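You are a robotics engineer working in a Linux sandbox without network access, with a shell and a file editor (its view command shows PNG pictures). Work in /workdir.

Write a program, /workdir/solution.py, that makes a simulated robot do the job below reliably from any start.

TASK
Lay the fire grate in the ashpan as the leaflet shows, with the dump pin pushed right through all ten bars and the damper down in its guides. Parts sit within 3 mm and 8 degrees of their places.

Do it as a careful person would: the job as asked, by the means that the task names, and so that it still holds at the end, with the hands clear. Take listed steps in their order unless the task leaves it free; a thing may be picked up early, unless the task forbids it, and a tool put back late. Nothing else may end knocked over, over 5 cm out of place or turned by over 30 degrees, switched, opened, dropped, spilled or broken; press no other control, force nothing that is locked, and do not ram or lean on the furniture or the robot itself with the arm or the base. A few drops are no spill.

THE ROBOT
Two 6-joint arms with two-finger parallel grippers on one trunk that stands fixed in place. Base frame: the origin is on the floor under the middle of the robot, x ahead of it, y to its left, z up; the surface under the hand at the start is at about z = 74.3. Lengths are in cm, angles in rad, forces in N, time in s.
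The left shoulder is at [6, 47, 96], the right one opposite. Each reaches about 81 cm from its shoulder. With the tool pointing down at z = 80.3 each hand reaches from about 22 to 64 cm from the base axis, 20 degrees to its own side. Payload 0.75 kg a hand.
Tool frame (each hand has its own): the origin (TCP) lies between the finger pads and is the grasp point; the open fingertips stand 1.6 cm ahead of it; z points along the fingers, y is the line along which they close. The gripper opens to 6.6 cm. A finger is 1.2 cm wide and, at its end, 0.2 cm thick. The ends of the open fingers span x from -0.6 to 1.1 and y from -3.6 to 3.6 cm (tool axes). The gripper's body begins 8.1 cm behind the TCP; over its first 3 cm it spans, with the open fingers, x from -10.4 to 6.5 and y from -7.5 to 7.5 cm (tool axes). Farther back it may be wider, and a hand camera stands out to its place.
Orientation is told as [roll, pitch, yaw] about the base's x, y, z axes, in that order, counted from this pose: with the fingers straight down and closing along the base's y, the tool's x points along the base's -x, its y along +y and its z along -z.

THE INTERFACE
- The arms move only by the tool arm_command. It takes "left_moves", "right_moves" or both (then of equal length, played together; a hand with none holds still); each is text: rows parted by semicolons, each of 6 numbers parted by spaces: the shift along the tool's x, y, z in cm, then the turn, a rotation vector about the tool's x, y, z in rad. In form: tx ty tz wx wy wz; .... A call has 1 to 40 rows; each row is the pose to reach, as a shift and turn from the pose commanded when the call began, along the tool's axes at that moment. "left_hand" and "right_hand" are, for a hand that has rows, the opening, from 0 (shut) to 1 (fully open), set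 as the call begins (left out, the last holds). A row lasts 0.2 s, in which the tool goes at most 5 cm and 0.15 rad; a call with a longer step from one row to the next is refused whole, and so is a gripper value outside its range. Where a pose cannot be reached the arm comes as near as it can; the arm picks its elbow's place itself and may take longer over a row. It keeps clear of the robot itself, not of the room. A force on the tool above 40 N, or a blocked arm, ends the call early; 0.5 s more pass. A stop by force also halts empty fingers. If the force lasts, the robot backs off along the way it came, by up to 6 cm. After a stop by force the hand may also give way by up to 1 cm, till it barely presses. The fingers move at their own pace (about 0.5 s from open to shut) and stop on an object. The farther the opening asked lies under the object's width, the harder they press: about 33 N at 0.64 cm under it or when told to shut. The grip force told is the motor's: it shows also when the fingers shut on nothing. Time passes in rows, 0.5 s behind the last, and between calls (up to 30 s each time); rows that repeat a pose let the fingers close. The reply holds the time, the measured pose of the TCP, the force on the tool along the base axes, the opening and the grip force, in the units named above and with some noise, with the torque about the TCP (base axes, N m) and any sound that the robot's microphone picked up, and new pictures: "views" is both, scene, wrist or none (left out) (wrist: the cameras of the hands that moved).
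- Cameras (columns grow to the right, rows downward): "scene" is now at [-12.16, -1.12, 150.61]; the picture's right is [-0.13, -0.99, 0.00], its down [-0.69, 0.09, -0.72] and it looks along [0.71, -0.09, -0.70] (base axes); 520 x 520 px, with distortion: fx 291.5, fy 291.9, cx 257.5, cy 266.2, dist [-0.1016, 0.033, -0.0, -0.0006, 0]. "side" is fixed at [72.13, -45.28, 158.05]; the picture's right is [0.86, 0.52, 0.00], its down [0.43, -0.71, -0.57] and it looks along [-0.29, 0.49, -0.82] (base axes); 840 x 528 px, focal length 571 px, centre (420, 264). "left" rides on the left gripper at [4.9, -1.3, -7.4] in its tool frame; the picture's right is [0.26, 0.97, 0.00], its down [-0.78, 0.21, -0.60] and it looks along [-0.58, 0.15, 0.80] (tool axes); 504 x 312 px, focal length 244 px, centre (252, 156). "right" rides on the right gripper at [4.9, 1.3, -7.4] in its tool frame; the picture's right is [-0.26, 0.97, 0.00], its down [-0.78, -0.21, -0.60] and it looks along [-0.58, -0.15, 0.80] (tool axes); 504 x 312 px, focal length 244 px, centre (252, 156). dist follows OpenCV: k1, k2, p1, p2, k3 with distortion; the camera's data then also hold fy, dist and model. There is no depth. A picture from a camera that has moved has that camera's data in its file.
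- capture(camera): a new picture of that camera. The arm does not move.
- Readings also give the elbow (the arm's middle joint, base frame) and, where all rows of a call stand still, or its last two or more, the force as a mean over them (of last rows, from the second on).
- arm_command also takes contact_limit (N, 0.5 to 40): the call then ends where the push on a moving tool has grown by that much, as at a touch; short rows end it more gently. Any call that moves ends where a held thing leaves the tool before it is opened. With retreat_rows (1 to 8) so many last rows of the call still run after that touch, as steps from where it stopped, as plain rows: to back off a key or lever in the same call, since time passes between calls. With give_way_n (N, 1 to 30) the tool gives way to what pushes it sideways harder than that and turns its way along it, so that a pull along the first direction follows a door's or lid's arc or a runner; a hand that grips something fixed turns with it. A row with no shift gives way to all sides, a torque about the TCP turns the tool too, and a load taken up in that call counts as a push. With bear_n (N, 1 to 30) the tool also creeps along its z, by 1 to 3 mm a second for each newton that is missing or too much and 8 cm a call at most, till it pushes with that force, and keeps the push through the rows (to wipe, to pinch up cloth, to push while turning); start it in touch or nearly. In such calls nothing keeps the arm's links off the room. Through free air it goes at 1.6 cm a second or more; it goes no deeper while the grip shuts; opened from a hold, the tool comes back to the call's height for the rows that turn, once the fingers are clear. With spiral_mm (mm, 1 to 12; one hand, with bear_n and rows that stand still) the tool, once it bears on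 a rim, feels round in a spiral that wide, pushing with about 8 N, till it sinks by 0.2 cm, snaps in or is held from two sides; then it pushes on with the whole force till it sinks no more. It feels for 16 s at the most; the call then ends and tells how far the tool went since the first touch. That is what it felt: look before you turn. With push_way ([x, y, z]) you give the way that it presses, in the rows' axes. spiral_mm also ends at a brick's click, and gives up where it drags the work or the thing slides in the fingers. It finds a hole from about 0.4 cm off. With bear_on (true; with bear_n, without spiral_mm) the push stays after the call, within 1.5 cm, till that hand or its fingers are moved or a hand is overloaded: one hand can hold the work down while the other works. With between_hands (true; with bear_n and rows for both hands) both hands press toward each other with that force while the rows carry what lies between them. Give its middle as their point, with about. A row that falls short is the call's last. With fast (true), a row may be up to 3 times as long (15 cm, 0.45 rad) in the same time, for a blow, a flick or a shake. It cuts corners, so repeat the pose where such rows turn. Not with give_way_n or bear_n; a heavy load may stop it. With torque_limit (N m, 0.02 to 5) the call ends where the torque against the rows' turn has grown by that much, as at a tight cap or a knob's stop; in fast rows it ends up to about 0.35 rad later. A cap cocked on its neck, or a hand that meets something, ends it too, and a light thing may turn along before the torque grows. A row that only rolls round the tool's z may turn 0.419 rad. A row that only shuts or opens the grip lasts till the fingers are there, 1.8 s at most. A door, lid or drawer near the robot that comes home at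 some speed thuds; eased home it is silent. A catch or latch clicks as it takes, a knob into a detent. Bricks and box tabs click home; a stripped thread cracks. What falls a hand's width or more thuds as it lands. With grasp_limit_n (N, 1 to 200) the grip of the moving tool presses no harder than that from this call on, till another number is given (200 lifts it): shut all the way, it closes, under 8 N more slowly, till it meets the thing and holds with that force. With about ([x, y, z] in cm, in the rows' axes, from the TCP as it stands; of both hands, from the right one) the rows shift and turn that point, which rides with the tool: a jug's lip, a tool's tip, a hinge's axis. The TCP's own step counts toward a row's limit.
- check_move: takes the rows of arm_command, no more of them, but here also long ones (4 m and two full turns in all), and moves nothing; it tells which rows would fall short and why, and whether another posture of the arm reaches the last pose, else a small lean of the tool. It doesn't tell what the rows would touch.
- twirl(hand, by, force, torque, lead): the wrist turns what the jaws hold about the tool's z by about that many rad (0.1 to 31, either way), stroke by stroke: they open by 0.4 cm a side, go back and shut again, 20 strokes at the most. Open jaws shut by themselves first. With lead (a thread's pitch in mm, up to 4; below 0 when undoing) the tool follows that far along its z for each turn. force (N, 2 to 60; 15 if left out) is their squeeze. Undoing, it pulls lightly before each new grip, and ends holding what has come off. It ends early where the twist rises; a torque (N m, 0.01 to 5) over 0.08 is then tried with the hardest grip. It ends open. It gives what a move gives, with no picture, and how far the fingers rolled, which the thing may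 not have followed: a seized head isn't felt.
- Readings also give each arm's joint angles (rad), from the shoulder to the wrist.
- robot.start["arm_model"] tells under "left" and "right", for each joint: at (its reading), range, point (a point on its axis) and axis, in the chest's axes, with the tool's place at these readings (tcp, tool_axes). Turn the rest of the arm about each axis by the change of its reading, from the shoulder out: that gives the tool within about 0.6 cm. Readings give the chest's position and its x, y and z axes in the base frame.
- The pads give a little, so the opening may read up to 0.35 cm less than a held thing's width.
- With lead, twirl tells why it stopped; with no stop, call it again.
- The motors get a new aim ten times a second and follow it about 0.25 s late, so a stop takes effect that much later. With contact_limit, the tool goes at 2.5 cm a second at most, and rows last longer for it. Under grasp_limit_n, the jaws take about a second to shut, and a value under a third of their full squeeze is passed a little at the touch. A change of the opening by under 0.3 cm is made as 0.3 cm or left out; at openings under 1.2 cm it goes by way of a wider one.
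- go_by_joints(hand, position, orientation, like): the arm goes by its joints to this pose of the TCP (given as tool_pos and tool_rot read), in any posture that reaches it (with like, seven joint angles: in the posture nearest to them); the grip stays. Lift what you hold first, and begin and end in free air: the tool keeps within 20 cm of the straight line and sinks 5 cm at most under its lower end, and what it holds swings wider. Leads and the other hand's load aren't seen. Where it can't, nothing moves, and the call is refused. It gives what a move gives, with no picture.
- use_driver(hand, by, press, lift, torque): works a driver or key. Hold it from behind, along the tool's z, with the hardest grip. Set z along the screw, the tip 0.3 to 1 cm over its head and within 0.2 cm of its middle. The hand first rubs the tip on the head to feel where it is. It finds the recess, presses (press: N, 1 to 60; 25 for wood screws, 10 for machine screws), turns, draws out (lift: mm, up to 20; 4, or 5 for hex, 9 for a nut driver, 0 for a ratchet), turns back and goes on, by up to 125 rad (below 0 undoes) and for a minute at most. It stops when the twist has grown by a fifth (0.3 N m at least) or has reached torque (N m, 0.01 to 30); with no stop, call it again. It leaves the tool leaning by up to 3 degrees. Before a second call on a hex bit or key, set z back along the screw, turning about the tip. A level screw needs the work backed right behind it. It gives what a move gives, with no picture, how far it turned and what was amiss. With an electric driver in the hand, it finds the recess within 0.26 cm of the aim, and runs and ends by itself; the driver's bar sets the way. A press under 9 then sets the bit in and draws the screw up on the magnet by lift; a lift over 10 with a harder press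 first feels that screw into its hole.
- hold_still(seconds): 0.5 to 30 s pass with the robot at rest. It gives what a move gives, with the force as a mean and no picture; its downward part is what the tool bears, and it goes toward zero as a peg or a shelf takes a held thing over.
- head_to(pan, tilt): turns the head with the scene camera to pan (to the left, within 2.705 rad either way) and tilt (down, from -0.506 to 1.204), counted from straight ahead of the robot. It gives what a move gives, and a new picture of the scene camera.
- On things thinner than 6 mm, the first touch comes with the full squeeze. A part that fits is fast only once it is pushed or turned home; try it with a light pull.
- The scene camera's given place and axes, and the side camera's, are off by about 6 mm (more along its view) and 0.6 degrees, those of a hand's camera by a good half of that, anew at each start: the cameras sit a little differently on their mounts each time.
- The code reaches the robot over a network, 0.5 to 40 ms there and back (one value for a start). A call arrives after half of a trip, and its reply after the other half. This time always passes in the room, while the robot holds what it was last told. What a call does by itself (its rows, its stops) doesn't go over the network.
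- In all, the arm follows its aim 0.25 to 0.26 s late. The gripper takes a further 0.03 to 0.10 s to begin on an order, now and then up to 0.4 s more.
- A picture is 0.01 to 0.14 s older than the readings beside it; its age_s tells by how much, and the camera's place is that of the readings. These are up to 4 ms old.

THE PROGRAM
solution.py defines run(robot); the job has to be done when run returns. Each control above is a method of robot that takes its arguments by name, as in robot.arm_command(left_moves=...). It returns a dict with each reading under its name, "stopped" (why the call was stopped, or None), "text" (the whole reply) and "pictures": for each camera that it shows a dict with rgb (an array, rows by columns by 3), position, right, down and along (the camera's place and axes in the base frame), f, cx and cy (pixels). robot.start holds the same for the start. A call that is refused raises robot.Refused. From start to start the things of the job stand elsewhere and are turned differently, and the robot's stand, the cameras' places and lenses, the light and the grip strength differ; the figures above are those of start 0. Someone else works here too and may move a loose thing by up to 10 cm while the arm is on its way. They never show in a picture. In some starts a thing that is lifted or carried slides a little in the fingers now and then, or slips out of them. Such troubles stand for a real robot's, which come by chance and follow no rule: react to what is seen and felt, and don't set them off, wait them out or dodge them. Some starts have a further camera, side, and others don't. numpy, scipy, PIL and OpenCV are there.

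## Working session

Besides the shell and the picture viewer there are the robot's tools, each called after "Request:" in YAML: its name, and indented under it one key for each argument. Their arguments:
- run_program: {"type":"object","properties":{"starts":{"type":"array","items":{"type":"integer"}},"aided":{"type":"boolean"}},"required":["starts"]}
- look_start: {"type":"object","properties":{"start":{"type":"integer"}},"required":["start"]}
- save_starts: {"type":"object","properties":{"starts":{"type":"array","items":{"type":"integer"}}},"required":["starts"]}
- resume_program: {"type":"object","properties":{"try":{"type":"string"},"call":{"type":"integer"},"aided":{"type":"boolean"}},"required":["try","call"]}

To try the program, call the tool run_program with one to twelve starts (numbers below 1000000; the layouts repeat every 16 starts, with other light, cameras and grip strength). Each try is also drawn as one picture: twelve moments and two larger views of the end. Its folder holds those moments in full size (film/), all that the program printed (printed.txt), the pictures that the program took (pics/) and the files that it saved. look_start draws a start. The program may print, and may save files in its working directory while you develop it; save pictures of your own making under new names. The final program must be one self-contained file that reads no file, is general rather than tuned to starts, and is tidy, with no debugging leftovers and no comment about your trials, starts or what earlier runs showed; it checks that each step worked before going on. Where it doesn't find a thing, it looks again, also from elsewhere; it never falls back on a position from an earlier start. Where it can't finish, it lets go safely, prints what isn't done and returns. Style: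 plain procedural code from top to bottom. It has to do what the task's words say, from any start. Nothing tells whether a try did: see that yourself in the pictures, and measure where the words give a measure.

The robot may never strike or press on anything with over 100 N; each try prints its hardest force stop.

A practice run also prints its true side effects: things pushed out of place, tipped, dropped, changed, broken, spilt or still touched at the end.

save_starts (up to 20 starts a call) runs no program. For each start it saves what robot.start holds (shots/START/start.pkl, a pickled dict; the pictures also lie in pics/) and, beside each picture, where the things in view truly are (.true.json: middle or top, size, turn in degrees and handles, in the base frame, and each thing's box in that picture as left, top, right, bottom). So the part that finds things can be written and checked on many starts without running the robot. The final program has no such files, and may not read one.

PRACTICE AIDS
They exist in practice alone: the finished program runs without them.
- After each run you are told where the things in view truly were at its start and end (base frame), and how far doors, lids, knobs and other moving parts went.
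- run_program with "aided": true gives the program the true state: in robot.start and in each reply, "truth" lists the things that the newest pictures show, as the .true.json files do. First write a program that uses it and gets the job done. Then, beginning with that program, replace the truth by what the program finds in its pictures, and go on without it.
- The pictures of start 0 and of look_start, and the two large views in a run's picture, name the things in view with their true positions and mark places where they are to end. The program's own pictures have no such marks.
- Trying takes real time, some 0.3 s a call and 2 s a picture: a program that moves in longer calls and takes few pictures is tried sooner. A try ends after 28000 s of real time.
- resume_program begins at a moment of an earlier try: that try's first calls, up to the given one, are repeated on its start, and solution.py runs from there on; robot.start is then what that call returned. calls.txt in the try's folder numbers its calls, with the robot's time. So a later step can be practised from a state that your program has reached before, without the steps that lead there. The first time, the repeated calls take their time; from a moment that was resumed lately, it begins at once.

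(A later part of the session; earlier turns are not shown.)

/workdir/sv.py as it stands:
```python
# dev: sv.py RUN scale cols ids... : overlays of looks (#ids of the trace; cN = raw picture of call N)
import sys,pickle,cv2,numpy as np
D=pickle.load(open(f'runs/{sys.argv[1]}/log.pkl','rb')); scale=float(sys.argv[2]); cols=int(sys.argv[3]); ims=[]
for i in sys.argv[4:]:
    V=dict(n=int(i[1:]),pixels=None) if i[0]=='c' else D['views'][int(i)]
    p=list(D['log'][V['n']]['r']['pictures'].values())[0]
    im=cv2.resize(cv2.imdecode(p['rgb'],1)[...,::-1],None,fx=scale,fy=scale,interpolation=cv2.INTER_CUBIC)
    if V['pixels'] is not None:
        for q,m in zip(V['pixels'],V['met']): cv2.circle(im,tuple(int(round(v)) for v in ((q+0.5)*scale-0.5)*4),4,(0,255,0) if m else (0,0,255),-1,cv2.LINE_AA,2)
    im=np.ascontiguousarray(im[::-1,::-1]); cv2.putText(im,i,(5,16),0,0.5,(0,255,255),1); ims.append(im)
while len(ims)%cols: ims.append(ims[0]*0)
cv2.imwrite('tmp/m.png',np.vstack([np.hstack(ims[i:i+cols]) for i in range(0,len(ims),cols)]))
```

View /workdir/tmp/m.png

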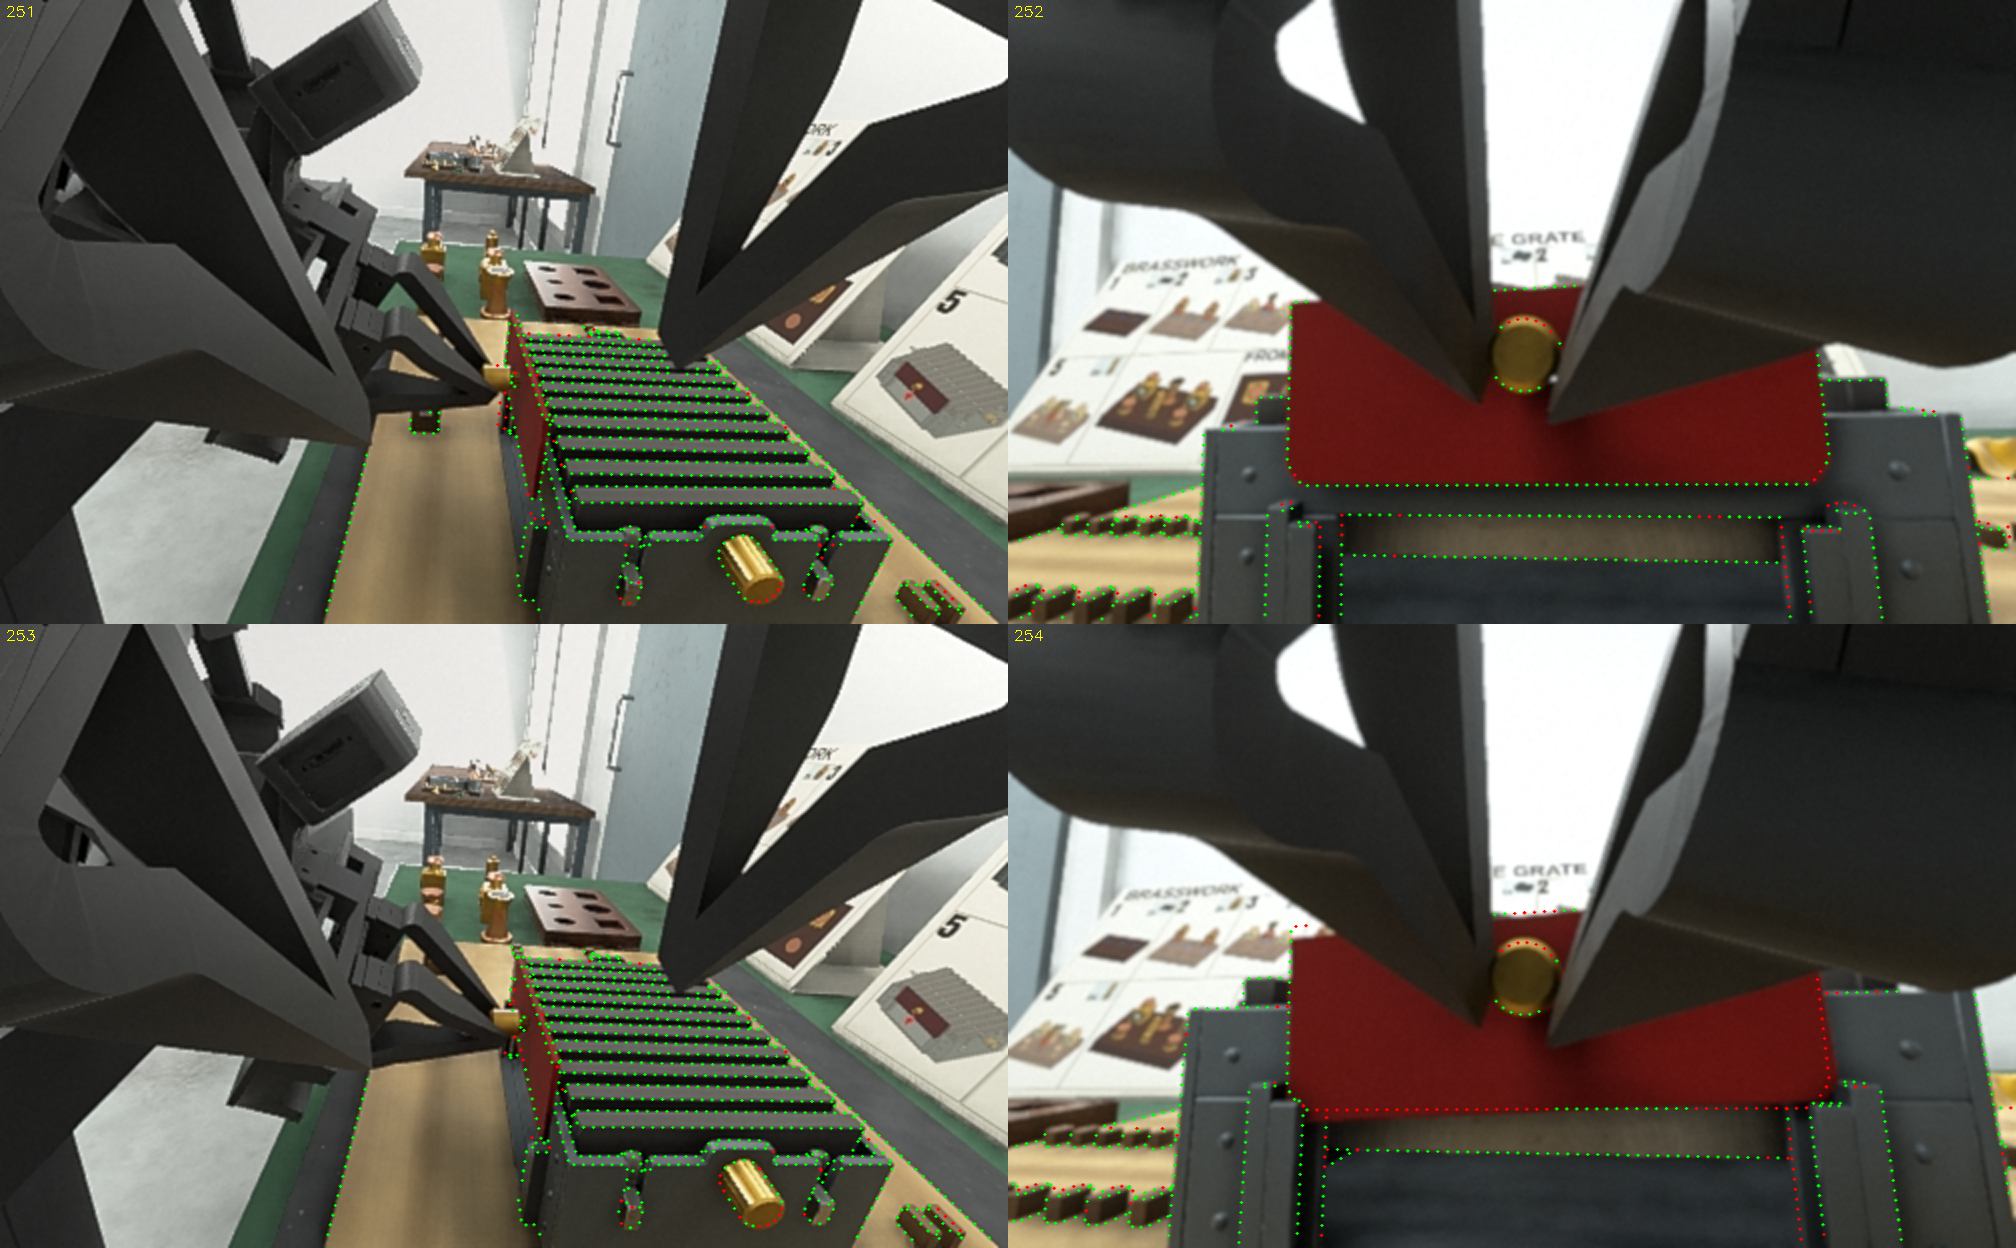

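```bash
cd /workdir; n=$(grep -n "MARK damper 14 lifted" runs/020_start1/trace.txt | cut -d: -f1); tail -n +$((n+18)) runs/020_start1/trace.txt | cut -c1-220 | head -30; echo; n=$(grep -n "MARK damper 14 lifted" runs/020_start6/trace.txt | tail -1| cut -d: -f1); tail -n +$((n+1)) runs/020_start6/trace.txt | cut -c1-220 | head -24; echo;  n=$(grep -n "MARK damper 14 lifted" runs/020_start4/trace.txt | head -1| cut -d: -f1); tail -n +$((n-12)) runs/020_start4/trace.txt | cut -c1-220 | head -70; cat u5.py
```

```text
465 r assemble/lay/hand_over open 2.0 -> 2.05 force 0.0
466 r lay/hand_over/glide 10 tip [-3.92 -4.   22.28] miss [-0.23 -0.12 -0.73] [  2   0  24   4 -19  -3] o 2.05 t 794.4 
468 rl hand_over/holding/spot LOOK 467 #216  [-0.    0.   -0.03] [-0.    0.01  0.01] 0:85/181 1:90/30 2:90/60 3:94/121 4:86/127 5:96/79 6:94/86 7:92/70 8:100/43 9:91/83 10:96/28 11:95/23 13:92/27 14:95/171
468       held damper 14 at [-3.928  0.553 14.087  1.044 -0.28  -1.781] change [ 0.052  0.013  0.033 -0.006 -0.009 -0.004] 
469 r carry/travel/go_to 17 tip [-19.54 -39.89  25.29] miss [ 0.18  0.   -0.36] [-2 28 -9  0  8 -2] o 2.05 t 801.0 
471 l carry/travel/go_to 38 tip [-9.68 -0.33  6.99] miss [0.24 0.16 0.5 ] [ -4  -9   0   4   6 -10] o 1.32 t 811.3 
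472 r post_watcher/travel/go_to 17 tip [-12.88 -12.18  15.6 ] miss [ 0.16 -0.14 -0.1 ] [-5  2  1  1 -1 -6] o 6.53 t 815.8 
474 rl lower_in/holding/spot LOOK 473 #218  [-0.01  0.02 -0.  ] [-0.03  0.03 -0.02] 0:81/353 2:98/56 3:100/25 4:100/24 5:100/36 6:100/48 7:88/59 8:100/31 9:100/28 10:100/34 11:97/35 12:96/33 14:87/174
474       held damper 14 at [-8.273 -0.127  6.806 -0.006  0.019 -0.003] change [ 0.043  0.011  0.038  0.001  0.014 -0.003] 
475 l lower_in/steer/glide 2 tip [-8.69 -0.19  7.42] miss [-0.11  0.03 -0.18] [ 3  4  1 -3  5  3] o 1.32 t 819.1 
477 rl lower_in/holding/spot LOOK 476 #220  [ 0.   -0.01 -0.01] [ 0.  0. -0.] 0:84/379 2:98/52 4:100/20 5:97/34 6:95/48 7:89/66 8:100/25 9:100/22 10:100/29 11:96/30 12:89/28 13:55/20 14:93/172
477       held damper 14 at [-7.221 -0.018  7.369 -0.009 -0.006  0.006] change [-0.03  -0.002  0.006  0.002 -0.008 -0.   ] 
478 l lower_in/steer/glide 2 tip [-8.38 -0.24  7.04] miss [ 0.07  0.08 -0.06] [-1  1  3 -5  0  6] o 1.32 t 821.7 
479 l lower_in/steer/glide 3 tip [-8.36 -0.13  5.72] miss [-0.01 -0.03 -0.13] [-2  0  1  1 -8  1] o 1.32 t 823.2 
481 rl lower_in/holding/spot LOOK 480 #222  [-0.  0. -0.] [0.01 0.03 0.01] 0:88/298 2:91/61 3:100/24 4:100/24 5:100/38 6:94/50 7:91/62 8:100/29 9:100/26 10:100/33 11:97/34 12:90/32 14:87/161
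481       held damper 14 at [-6.896  0.064  5.683 -0.002 -0.026  0.007] change [ 0.042  0.002  0.009 -0.     0.011 -0.001] 
482 l lower_in/steer/glide 6 tip [-8.41 -0.17  2.84] miss [-0.04 -0.01  0.02] [ 1  1 -4  8  3 -8] o 1.32 t 827.4 
484 rl lower_in/holding/spot LOOK 483 #224  [-0.01  0.01 -0.01] [-0.    0.03  0.02] 0:91/347 3:100/27 4:100/27 5:97/41 6:97/49 7:91/57 8:95/41 9:94/34 10:100/35 11:97/36 12:88/34 14:71/136
484       held damper 14 at [-6.965  0.018  2.774 -0.009  0.004  0.003] change [ 0.01   0.003 -0.001  0.001  0.005 -0.002] 
485 l lay/lower_in/let_go open 2.07 -> 2.11 force 0.0
486 l lower_in/let_go/glide 5 tip [-10.7    0.16   4.77] miss [-0.2   0.08 -0.41] [4 7 2 0 2 6] o 2.11 t 833.1 
488 rl lay/lower_in/spot LOOK 487 #226  [ 0.    0.01 -0.  ] [ 0.   -0.    0.02] 0:89/322 3:100/27 4:96/27 5:97/44 6:93/58 7:93/61 8:97/39 9:94/37 10:100/39 11:97/36 12:88/34 14:81/137
488 MARK stock cpu 219
489 r look_at/travel/go_to 9 tip [  0.84 -14.46  15.59] miss [-0.21  0.11  0.16] [ 3 -8  9  2 -5  3] o 6.53 t 837.8 
490 r assemble/views_round LOOK 490 #228  [ 0.02 -0.04  0.02] 0:93/144 3:100/38 4:100/39 5:96/51 6:96/60 7:95/68 8:100/36 9:100/37 10:100/36 11:100/36 12:100/33
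491 r look_at/travel/go_to 20 tip [-10.72  -6.28  15.73] miss [-0.06 -0.01 -0.02] [ 3  4 -6 -4 11  4] o 6.53 t 843.5 
492 r assemble/views_round LOOK 492 #229  [-0.01 -0.01 -0.03] 0:86/225 2:90/32 3:93/45 4:95/49 5:97/41 6:94/37 7:100/36 8:100/32 9:97/46 10:88/26 13:81/22 14:81/90
493 r look_at/travel/go_to 18 tip [-19.56 -39.97  25.69] miss [ 0.16  0.11 -0.76] [  4  25   7  -2 -12   2] o 6.53 t 849.4 
494 l look_at/travel/go_to 16 tip [-8.64  7.41 17.05] miss [ 0.07 -0.18 -0.01] [ 1  4 -3  1 -5  5] o 6.6 t 853.6 
495 l assemble/views_round LOOK 495 #230  [ 0.03  0.02 -0.04] 0:78/150 1:95/21 2:91/46 3:96/52 4:97/38 5:97/37 6:96/30 8:85/54 9:90/53 10:90/64 11:93/29 12:91/45 13:86/23 14:61/49

496 r carry/travel/go_to 4 tip [-9.3   0.06  7.41] miss [-0.04 -0.07 -0.1 ] [ 0  2  0  0  2 -5] o 1.3 t 812.9 
498 l post_watcher/travel/go_to 23 tip [-12.69  13.93  12.1 ] miss [-0.08 -0.04  0.05] [ 4 -3  1 -4 -4  7] o 6.59 t 819.5 
500 lr lower_in/holding/spot LOOK 499 #228  [ 0.   -0.04 -0.01] [0.01 0.   0.  ] 0:80/292 1:60/20 3:94/51 4:100/48 5:91/35 6:95/24 7:95/22 8:100/37 9:100/21 10:100/22 11:95/20 14:86/111
500       held damper 14 at [-7.83   0.252  7.6    0.025 -0.002  0.003] change [-0.02   0.012  0.032 -0.018  0.003  0.002] 
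501 r lower_in/steer/glide 2 tip [-8.66 -0.04  7.03] miss [-0.05  0.01 -0.01] [ 2 -1  2 -2 -1  6] o 1.3 t 822.8 
503 lr lower_in/holding/spot LOOK 502 #230  [ 0. -0.  0.] [-0.    0.   -0.01] 0:84/348 1:71/21 3:94/52 4:98/50 5:97/38 6:96/26 7:90/22 8:97/34 9:100/20 11:100/20 14:94/112
503       held damper 14 at [-7.265 -0.009  7.161  0.006  0.006  0.006] change [-0.006  0.007  0.021 -0.006  0.005  0.   ] 
504 r lower_in/steer/glide 1 tip [-8.33  0.24  6.82] miss [ 0.12 -0.27 -0.04] [-4  0  1 -1  5 -2] o 1.3 t 825.0 
505 r lower_in/steer/glide 3 tip [-8.31 -0.07  5.39] miss [0.05 0.03 0.01] [-2 -2  4  3 -8 -2] o 1.3 t 826.6 
507 lr lower_in/holding/spot LOOK 506 #232  [ 0.    0.01 -0.  ] [-0.01 -0.01  0.01] 0:83/300 3:100/69 4:94/58 5:95/41 6:96/29 7:95/21 8:95/40 9:100/21 11:95/20 14:88/103
507       held damper 14 at [-6.916 -0.048  5.576 -0.003 -0.031  0.002] change [-0.003  0.004  0.012 -0.003  0.    -0.   ] 
508 r lower_in/steer/glide 6 tip [-8.37 -0.04  2.76] miss [ 0.    0.   -0.11] [ 2  4 -3 -6  3  7] o 1.3 t 829.9 
510 lr lower_in/holding/spot LOOK 509 #234  [0.01 0.   0.  ] [ 0.01 -0.02 -0.01] 0:84/246 3:95/68 4:94/51 5:97/36 6:92/25 8:98/51 9:96/26 10:91/23 11:95/20 14:52/87
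510       held damper 14 at [-6.957 -0.021  2.882  0.004  0.     0.005] change [ 0.002  0.    -0.002  0.    -0.001 -0.   ] 
511 r lay/lower_in/let_go open 2.05 -> 2.1 force 0.1
512 r lower_in/let_go/glide 5 tip [-8.85 -0.09  5.53] miss [-0.16  0.16  0.14] [ 2  0 -7  8  8 -5] o 2.1 t 835.2 
514 lr lay/lower_in/spot LOOK 513 #236  [-0.    0.01  0.  ] [-0.02 -0.01  0.  ] 0:87/288 1:71/21 2:86/22 3:100/82 4:97/69 5:95/48 6:97/35 7:95/22 8:98/62 9:92/26 10:95/23 11:95/20 14:70/97
514       moved damper 14 to [-7.008  0.016  2.681 -0.005 -0.01   0.007] 
514 MARK stock cpu 205
516 r look_at/travel/go_to 26 tip [  0.61 -13.68  16.69] miss [-0.19  0.03 -0.03] [ 2 -2  5  1  0  0] o 6.59 t 844.4 
517 r assemble/views_round LOOK 517 #238  [-0.02 -0.04  0.04] 0:87/169 1:100/23 3:100/40 4:100/43 5:100/54 6:98/58 7:95/69 8:100/39 9:100/37 10:100/37 11:100/35 12:97/35
519 r look_at/travel/go_to 23 tip [-9.78 -4.2  16.56] miss [-0.04 -0.    0.06] [-1 -1 -2  5  3 -7] o 6.59 t 851.5 
520 r assemble/views_round LOOK 520 #239  [-0.   -0.02  0.  ] 0:90/240 1:76/30 2:81/48 3:96/31 4:97/41 5:92/41 6:100/46 7:95/60 8:90/60 9:97/41 10:83/30 11:96/28 12:100/29 13:62/24 14:73/76
521 l look_at/travel/go_to 12 tip [-9.96 10.74 14.81] miss [ 0.11 -0.13  0.13] [ -3   1  -3  17  -2 -19] o 6.59 t 855.6 

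526 r lay/grasp/spot LOOK 526 #231  [-0.   -0.01 -0.02] 0:92/50 14:94/67
527 r lay/grasp/glide 2 tip [-17.61  -5.78   0.42] miss [-0.12 -0.17 -0.05] [-2 -2  6  5  3  1] o 5.26 t 911.8 
528 r lay/grasp/settle 1 tip [-17.6   -5.78   0.37] miss [-0.14 -0.16 -0.13] [ 0  4 -3  0 11  1] o 5.25 t 912.9 
529 r lay/grasp/settle 1 tip [-17.61  -5.78   0.38] miss [-0.12 -0.15  0.  ] [ 1  2 -4 -3 12  2] o 5.26 t 914.1 
530 r lay/grasp/settle 1 tip [-17.64  -5.83   0.4 ] miss [-0.1 -0.1 -0. ] [ 0 -1  2  2  4 -2] o 5.26 t 915.2 
531 r lay/grasp/settle 1 tip [-17.86  -6.1    0.41] miss [ 0.13  0.17 -0.01] [-1  2 -4  3 -6  1] o 5.26 t 916.4 
532 r lay/grasp/settle 1 tip [-17.87  -6.11   0.4 ] miss [ 0.14  0.17 -0.  ] [  0   0   1   1 -11  -3] o 5.26 t 917.5 
533 r lay/grasp/settle 1 tip [-17.76  -6.     0.41] miss [ 0.03  0.05 -0.02] [  0   1  -2  -1  -1 -10] o 5.24 t 918.6 
534 r assemble/lay/grasp open 0 -> 4.28 force 32.8
535 r lay/lift/glide 7 tip [-17.86  -6.08   3.51] miss [0.11 0.17 0.84] [  0 -15   1   1   1   3] o 4.28 t 922.5 
536 r lift/holding/spot LOOK 536 #232  [ 0.01 -0.   -0.02] 0:80/80 14:96/61
536       held damper 14 at [-18.468  -7.985   3.71   -0.098  -1.288  -0.388] change [-0.09   0.001 -0.002 -0.001  0.028 -0.004] 
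536 MARK damper 14 lifted cpu 228
537 r carry/travel/go_to 15 tip [-2.44 -3.33 16.43] miss [-0.11  0.17 -0.22] [ 1  9 -8  1  7  8] o 4.28 t 928.3 
538 r hand_over/holding/spot LOOK 538 #233  [0.   0.02 0.01] 3:100/47 4:100/51 5:100/59 6:91/35 8:100/50 9:100/40 10:100/27 14:98/60
538       held damper 14 at [-3.849 -3.994 15.233  0.401 -0.891 -1.452] change [-0.041  0.    -0.005 -0.002  0.01   0.   ] 
540 l grasp/travel/go_to 21 tip [-4.64  2.61 17.22] miss [-0.    0.    0.05] [ 1 -3  1 -4 -3  6] o 2.9 t 934.8 
541 l hand_over/grasp/spot LOOK 541 #234  [-0.01  0.    0.  ] 0:94/123 1:92/40 3:96/31 4:100/25 5:100/30 6:90/31 7:97/41 8:100/28 9:97/42 10:71/38 11:96/55 12:87/58 13:96/31 14:98/97
541       held damper 14 at [-3.95  -4.075 14.944  0.41  -0.889 -1.464] change [ 0.08  -0.006 -0.009 -0.003 -0.017 -0.003] 
542 l hand_over/grasp/glide 7 tip [-4.35 -0.11 15.62] miss [-0.01 -0.02  0.07] [ 0  0 -1  0  2  1] o 2.9 t 937.5 
543 l hand_over/grasp/spot LOOK 543 #235  [0.01 0.02 0.02] 0:96/75 1:91/46 3:98/50 4:100/29 5:100/26 6:100/21 7:90/41 8:100/32 9:95/42 10:93/62 11:100/25 12:100/49 13:73/30 14:97/114
543       held damper 14 at [-3.96  -4.125 14.75   0.411 -0.887 -1.462] change [ 0.014 -0.006  0.008 -0.004 -0.001 -0.002] 
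544 l hand_over/grasp/glide 4 tip [-4.19 -1.59 14.78] miss [ 0.   -0.   -0.02] [ 2 -2  3 -2 -6  0] o 2.9 t 939.7 
545 l hand_over/grasp/spot LOOK 545 #236  [-0.02 -0.01  0.01] 0:93/49 1:84/45 3:96/51 4:100/29 5:100/27 8:86/50 9:90/61 10:89/46 11:97/48 12:88/44 13:58/31 14:96/127
545       held damper 14 at [-3.95  -4.124 14.722  0.414 -0.887 -1.459] change [ 0.004 -0.006  0.004 -0.002  0.001 -0.003] 
546 l hand_over/grasp/glide 3 tip [-3.87 -2.81 14.15] miss [-0.14 -0.02 -0.06] [ 2 -2  6  3 -1 -3] o 2.9 t 941.7 
547 l hand_over/grasp/settle 1 tip [-3.99 -2.92 13.96] miss [0.   0.06 0.1 ] [-2 -1  0  2  6  2] o 2.9 t 942.8 
548 l hand_over/grasp/settle 1 tip [-4.   -2.96 14.01] miss [0.   0.12 0.05] [-3 -1  1  2  6 -4] o 2.9 t 944.0 
549 l hand_over/grasp/settle 1 tip [-3.97 -2.84 14.05] miss [-0.03  0.   -0.  ] [ 0 -1  3  2 -1 -4] o 2.9 t 945.1 
550 l lay/hand_over/grasp open 0 -> 1.3 force 33.5
551 r assemble/lay/hand_over open 5.3 -> 5.28 force 0.1
552 r lay/hand_over/glide 10 tip [-3.29 -8.51 19.4 ] miss [ 0.07 -0.19 -0.76] [-3 11  1 -3  2 -6] o 5.28 t 951.1 
554 rl hand_over/holding/spot LOOK 553 #237  [-0.01  0.    0.01] [-0.02  0.01  0.01] 0:94/116 1:82/51 2:92/28 3:95/69 4:98/53 5:97/48 6:98/64 8:91/61 9:95/70 10:100/53 11:94/52 14:94/207
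554       held damper 14 at [-3.867 -4.106 14.592  0.419 -0.881 -1.459] change [ 0.011 -0.01   0.06   0.009 -0.007  0.006] 
557 l carry/travel/go_to 53 tip [-9.48 -0.32  7.6 ] miss [ 0.08  0.01 -0.05] [-3  1 -1 -3 -4  6] o 1.3 t 965.9 
558 r post_watcher/travel/go_to 9 tip [-11.58 -11.99  16.24] miss [-0.14  0.04 -0.41] [ 2  4  7  5 -6 -9] o 6.58 t 968.8 
560 rl lower_in/holding/spot LOOK 559 #239  [-0.02 -0.    0.  ] [-0.04  0.02  0.  ] 0:88/285 3:100/44 4:100/66 5:100/80 6:98/87 7:100/33 8:100/48 9:97/35 10:100/33 11:100/36 12:100/36 14:93/215
560       held damper 14 at [-8.097  0.049  7.365  0.008 -0.002  0.001] change [-0.014  0.003  0.03   0.001 -0.006 -0.   ] 
561 l lower_in/steer/glide 2 tip [-8.9  -0.25  7.08] miss [ 0.14 -0.04  0.19] [ -2  -2  -5  13  -1 -13] o 1.3 t 971.1 
563 rl lower_in/holding/spot LOOK 562 #241  [-0.    0.   -0.01] [ 0.   -0.03  0.01] 0:88/279 3:100/42 4:100/65 5:98/82 6:97/86 7:100/32 8:100/47 9:100/35 10:100/31 11:100/34 12:100/33 14:91/214
563       held damper 14 at [-7.439  0.023  7.011  0.002 -0.003  0.001] change [0.001 0.    0.002 0.    0.    0.   ] 
564 l lower_in/steer/glide 2 tip [-8.34 -0.37  6.88] miss [0.08 0.09 0.14] [ -1  -2   4 -18   8   8] o 1.3 t 973.2 
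565 l lower_in/steer/glide 3 tip [-8.23 -0.47  6.25] miss [-0.08  0.19 -0.62] [ -4   7   2  -4 -10  -9] o 1.3 t 974.8 
567 rl lower_in/holding/spot LOOK 566 #243  [-0.02  0.02  0.  ] [-0.05  0.04 -0.01] 0:88/289 3:100/46 4:100/63 5:100/83 6:98/91 7:100/32 8:100/48 9:100/36 10:100/31 11:100/33 12:100/33 14:88/209
567       held damper 14 at [-6.844 -0.112  6.201 -0.013 -0.031  0.01 ] change [-0.02  -0.002 -0.007  0.002 -0.01   0.001] 
568 l lower_in/steer/glide 7 tip [-8.02 -0.93  4.16] miss [-0.35  0.62 -1.29] [ 0 14  8 30 -1 -2] o 0.96 t 978.1 
569 l lower_in/steer/glide 3 tip [-8.11 -0.9   4.05] miss [-0.27  0.6  -1.18] [-2 14 10  4  0 24] o 0.96 t 979.6 
571 rl lower_in/holding/spot LOOK 570 #245  [-0.01 -0.    0.  ] [-0.02  0.01 -0.03] 0:74/353 3:92/52 4:90/77 5:91/92 6:89/101 7:100/33 8:91/60 9:90/44 10:100/32 11:100/35 12:100/35 13:65/20 !14:25/193
571       held damper 14 at [-6.676 -0.615  3.979 -0.001 -0.027 -0.014] change [ 0.    -0.    -0.001 -0.    -0.     0.   ] 
571 rl lower_in/holding/spot LOOK 570 #247  [-0.01 -0.01 -0.  ] [-0.01  0.01 -0.02] 0:84/297 3:100/49 4:100/66 5:98/83 6:96/91 7:100/33 8:96/54 9:97/42 10:100/32 11:100/35 12:100/35 13:75/20 14:94/220
571       held damper 14 at [-6.973  0.108  5.171 -0.102 -0.057  0.019] change [ 0.813 -0.002 -1.164 -0.06   0.045 -0.082] 
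572 l lay/lower_in/glide 5 tip [-8.12 -0.94  6.05] miss [0.01 0.04 0.31] [  0  -7   6 -14   4   6] o 0.94 t 984.0 
572 MARK search damper 14 cpu 238
574 l look_at/travel/go_to 37 tip [-16.79  -1.25  15.47] miss [0.1  0.   0.01] [-1  0  1 -3 -4  1] o 6.6 t 993.5 
575 l take_stock/search/views_round LOOK 575 #249  [ 0.04 -0.08 -0.01] 0:74/197 3:96/30 4:100/20 5:96/30 7:92/25 8:100/26 9:100/28 10:97/36 11:91/34 12:93/31 13:70/20
577 l look_at/travel/go_to 22 tip [-7.03 10.17 15.34] miss [ 0.04 -0.01 -0.02] [ 1  5 -8 -3  6  3] o 6.6 t 1000.3 
578 l take_stock/search/views_round LOOK 578 #250  [ 0.02 -0.03  0.04] 0:91/234 1:73/26 2:88/27 3:100/30 4:100/27 5:100/27 6:100/28 7:96/82 8:100/25 9:97/44 10:100/61 11:98/66 12:98/71
579 l look_at/travel/go_to 9 tip [-15.36   9.61  12.83] miss [-0.22  0.17 -0.37] [  0   1  13   6  -8 -12] o 6.6 t 1003.6 
580 l take_stock/search/views_round LOOK 580 #251  [-0.01 -0.03 -0.01] 0:71/185 3:100/35 4:97/34 5:94/34 6:96/28 8:94/35 9:96/32 10:96/28
582 l look_at/travel/go_to 28 tip [-8.2  -2.16 18.53] miss [-0.04  0.14 -0.04] [-1 -6 12  1 -6 -1] o 6.6 t 1011.6 
583 l take_stock/search/views_round LOOK 583 #252  [ 0.02 -0.03  0.02] 0:83/158 1:83/43 2:75/33 3:81/80 4:100/57 5:95/49 6:69/39 7:92/27 8:100/39 9:91/57 10:94/39 11:90/41 12:93/33 13:69/23
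584 l look_at/travel/go_to 14 tip [-11.44  -2.22  10.5 ] miss [ 0.14 -0.08  0.28] [ -1   2 -14   0  10  -1] o 6.6 t 1022.4 
585 l take_stock/search/views_round LOOK 585 #253  [ 0.04 -0.03 -0.04] 0:71/219 1:78/38 2:88/34 3:97/47 4:93/48 5:96/60 7:88/45 8:97/44 9:93/62 10:87/58 11:100/51 12:94/53 13:64/25
587 l look_at/travel/go_to 27 tip [-8.07  2.94 10.2 ] miss [-0.03 -0.09 -0.13] [ 2  6 -7 -2  5  4] o 6.6 t 1030.5 
588 l take_stock/search/views_round LOOK 588 #254  [ 0.04 -0.    0.03] 0:81/166 3:96/89 4:96/83 5:95/68 6:97/47 8:99/102 9:97/75 10:92/54 11:84/39
589 l look_at/travel/go_to 14 tip [-11.92   1.71   9.55] miss [0.   0.11 0.01] [ 0 -4  8 -5 -6 -6] o 6.6 t 1034.7 
590 l take_stock/search/views_round LOOK 590 #255  [ 0.01 -0.05 -0.02] 0:79/341 1:84/45 2:81/22 3:100/23 4:100/43 5:97/46 6:100/34 7:91/58 8:100/35 11:96/30 12:92/39 13:65/20
590 MARK stock cpu 264
592 l grasp/travel/go_to 35 tip [-10.72  -0.54   2.13] miss [0.12 0.   0.13] [-1 -1 -1  1  3 -1] o 2.9 t 1060.5 
593 l lay/grasp/spot LOOK 593 #256  [ 0.02  0.   -0.01] 0:64/192 14:93/201
from lib import *
# u5.py RUN id x y half scale: expected marks before | after
run=sys.argv[1]; A=list(map(int,sys.argv[2:])); ims=[]
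def draw(view,m,x,y,h,sc,met=None):
    im=cv2.resize(view.rgb[...,::-1],None,fx=sc,fy=sc,interpolation=cv2.INTER_CUBIC)
    for k,(p,c) in enumerate(zip(m.pixels,m.contrast.any(1))):
        col=((0,255,0) if c else (255,255,0)) if met is None or met[k] else ((0,0,255) if c else (255,0,255))
        cv2.circle(im,tuple(int(round(v)) for v in ((p+0.5)*sc-0.5)*4),8,col,-1,cv2.LINE_AA,2)
    return np.ascontiguousarray(im[::-1,::-1][(y-h)*sc:(y+h)*sc,(x-h)*sc:(x+h)*sc])
while A:
    i,x,y,h,sc=A[:5]; A=A[5:]
    job,(view,)=restore_all(run,[i]); things=[t for t in job.things if not t.lost]
    m=expected_outline(job,view,things,range(len(things)+1),4.0); ims.append(draw(view,m,x,y,h,sc))
    absorb(job,[view]); ims.append(draw(view,view.marks,x,y,h,sc,view.met)); print(scores(job))
sheet(ims,'tmp/m.png',2)
```

```bash
cd /workdir; python sv.py 020_start4 2 2 243 244 247 248; cp tmp/m.png tmp/m1.png; python sv.py 020_start6 2 2 215 216 219 220; cp tmp/m.png tmp/m2.png
```

```text
(no output)
```

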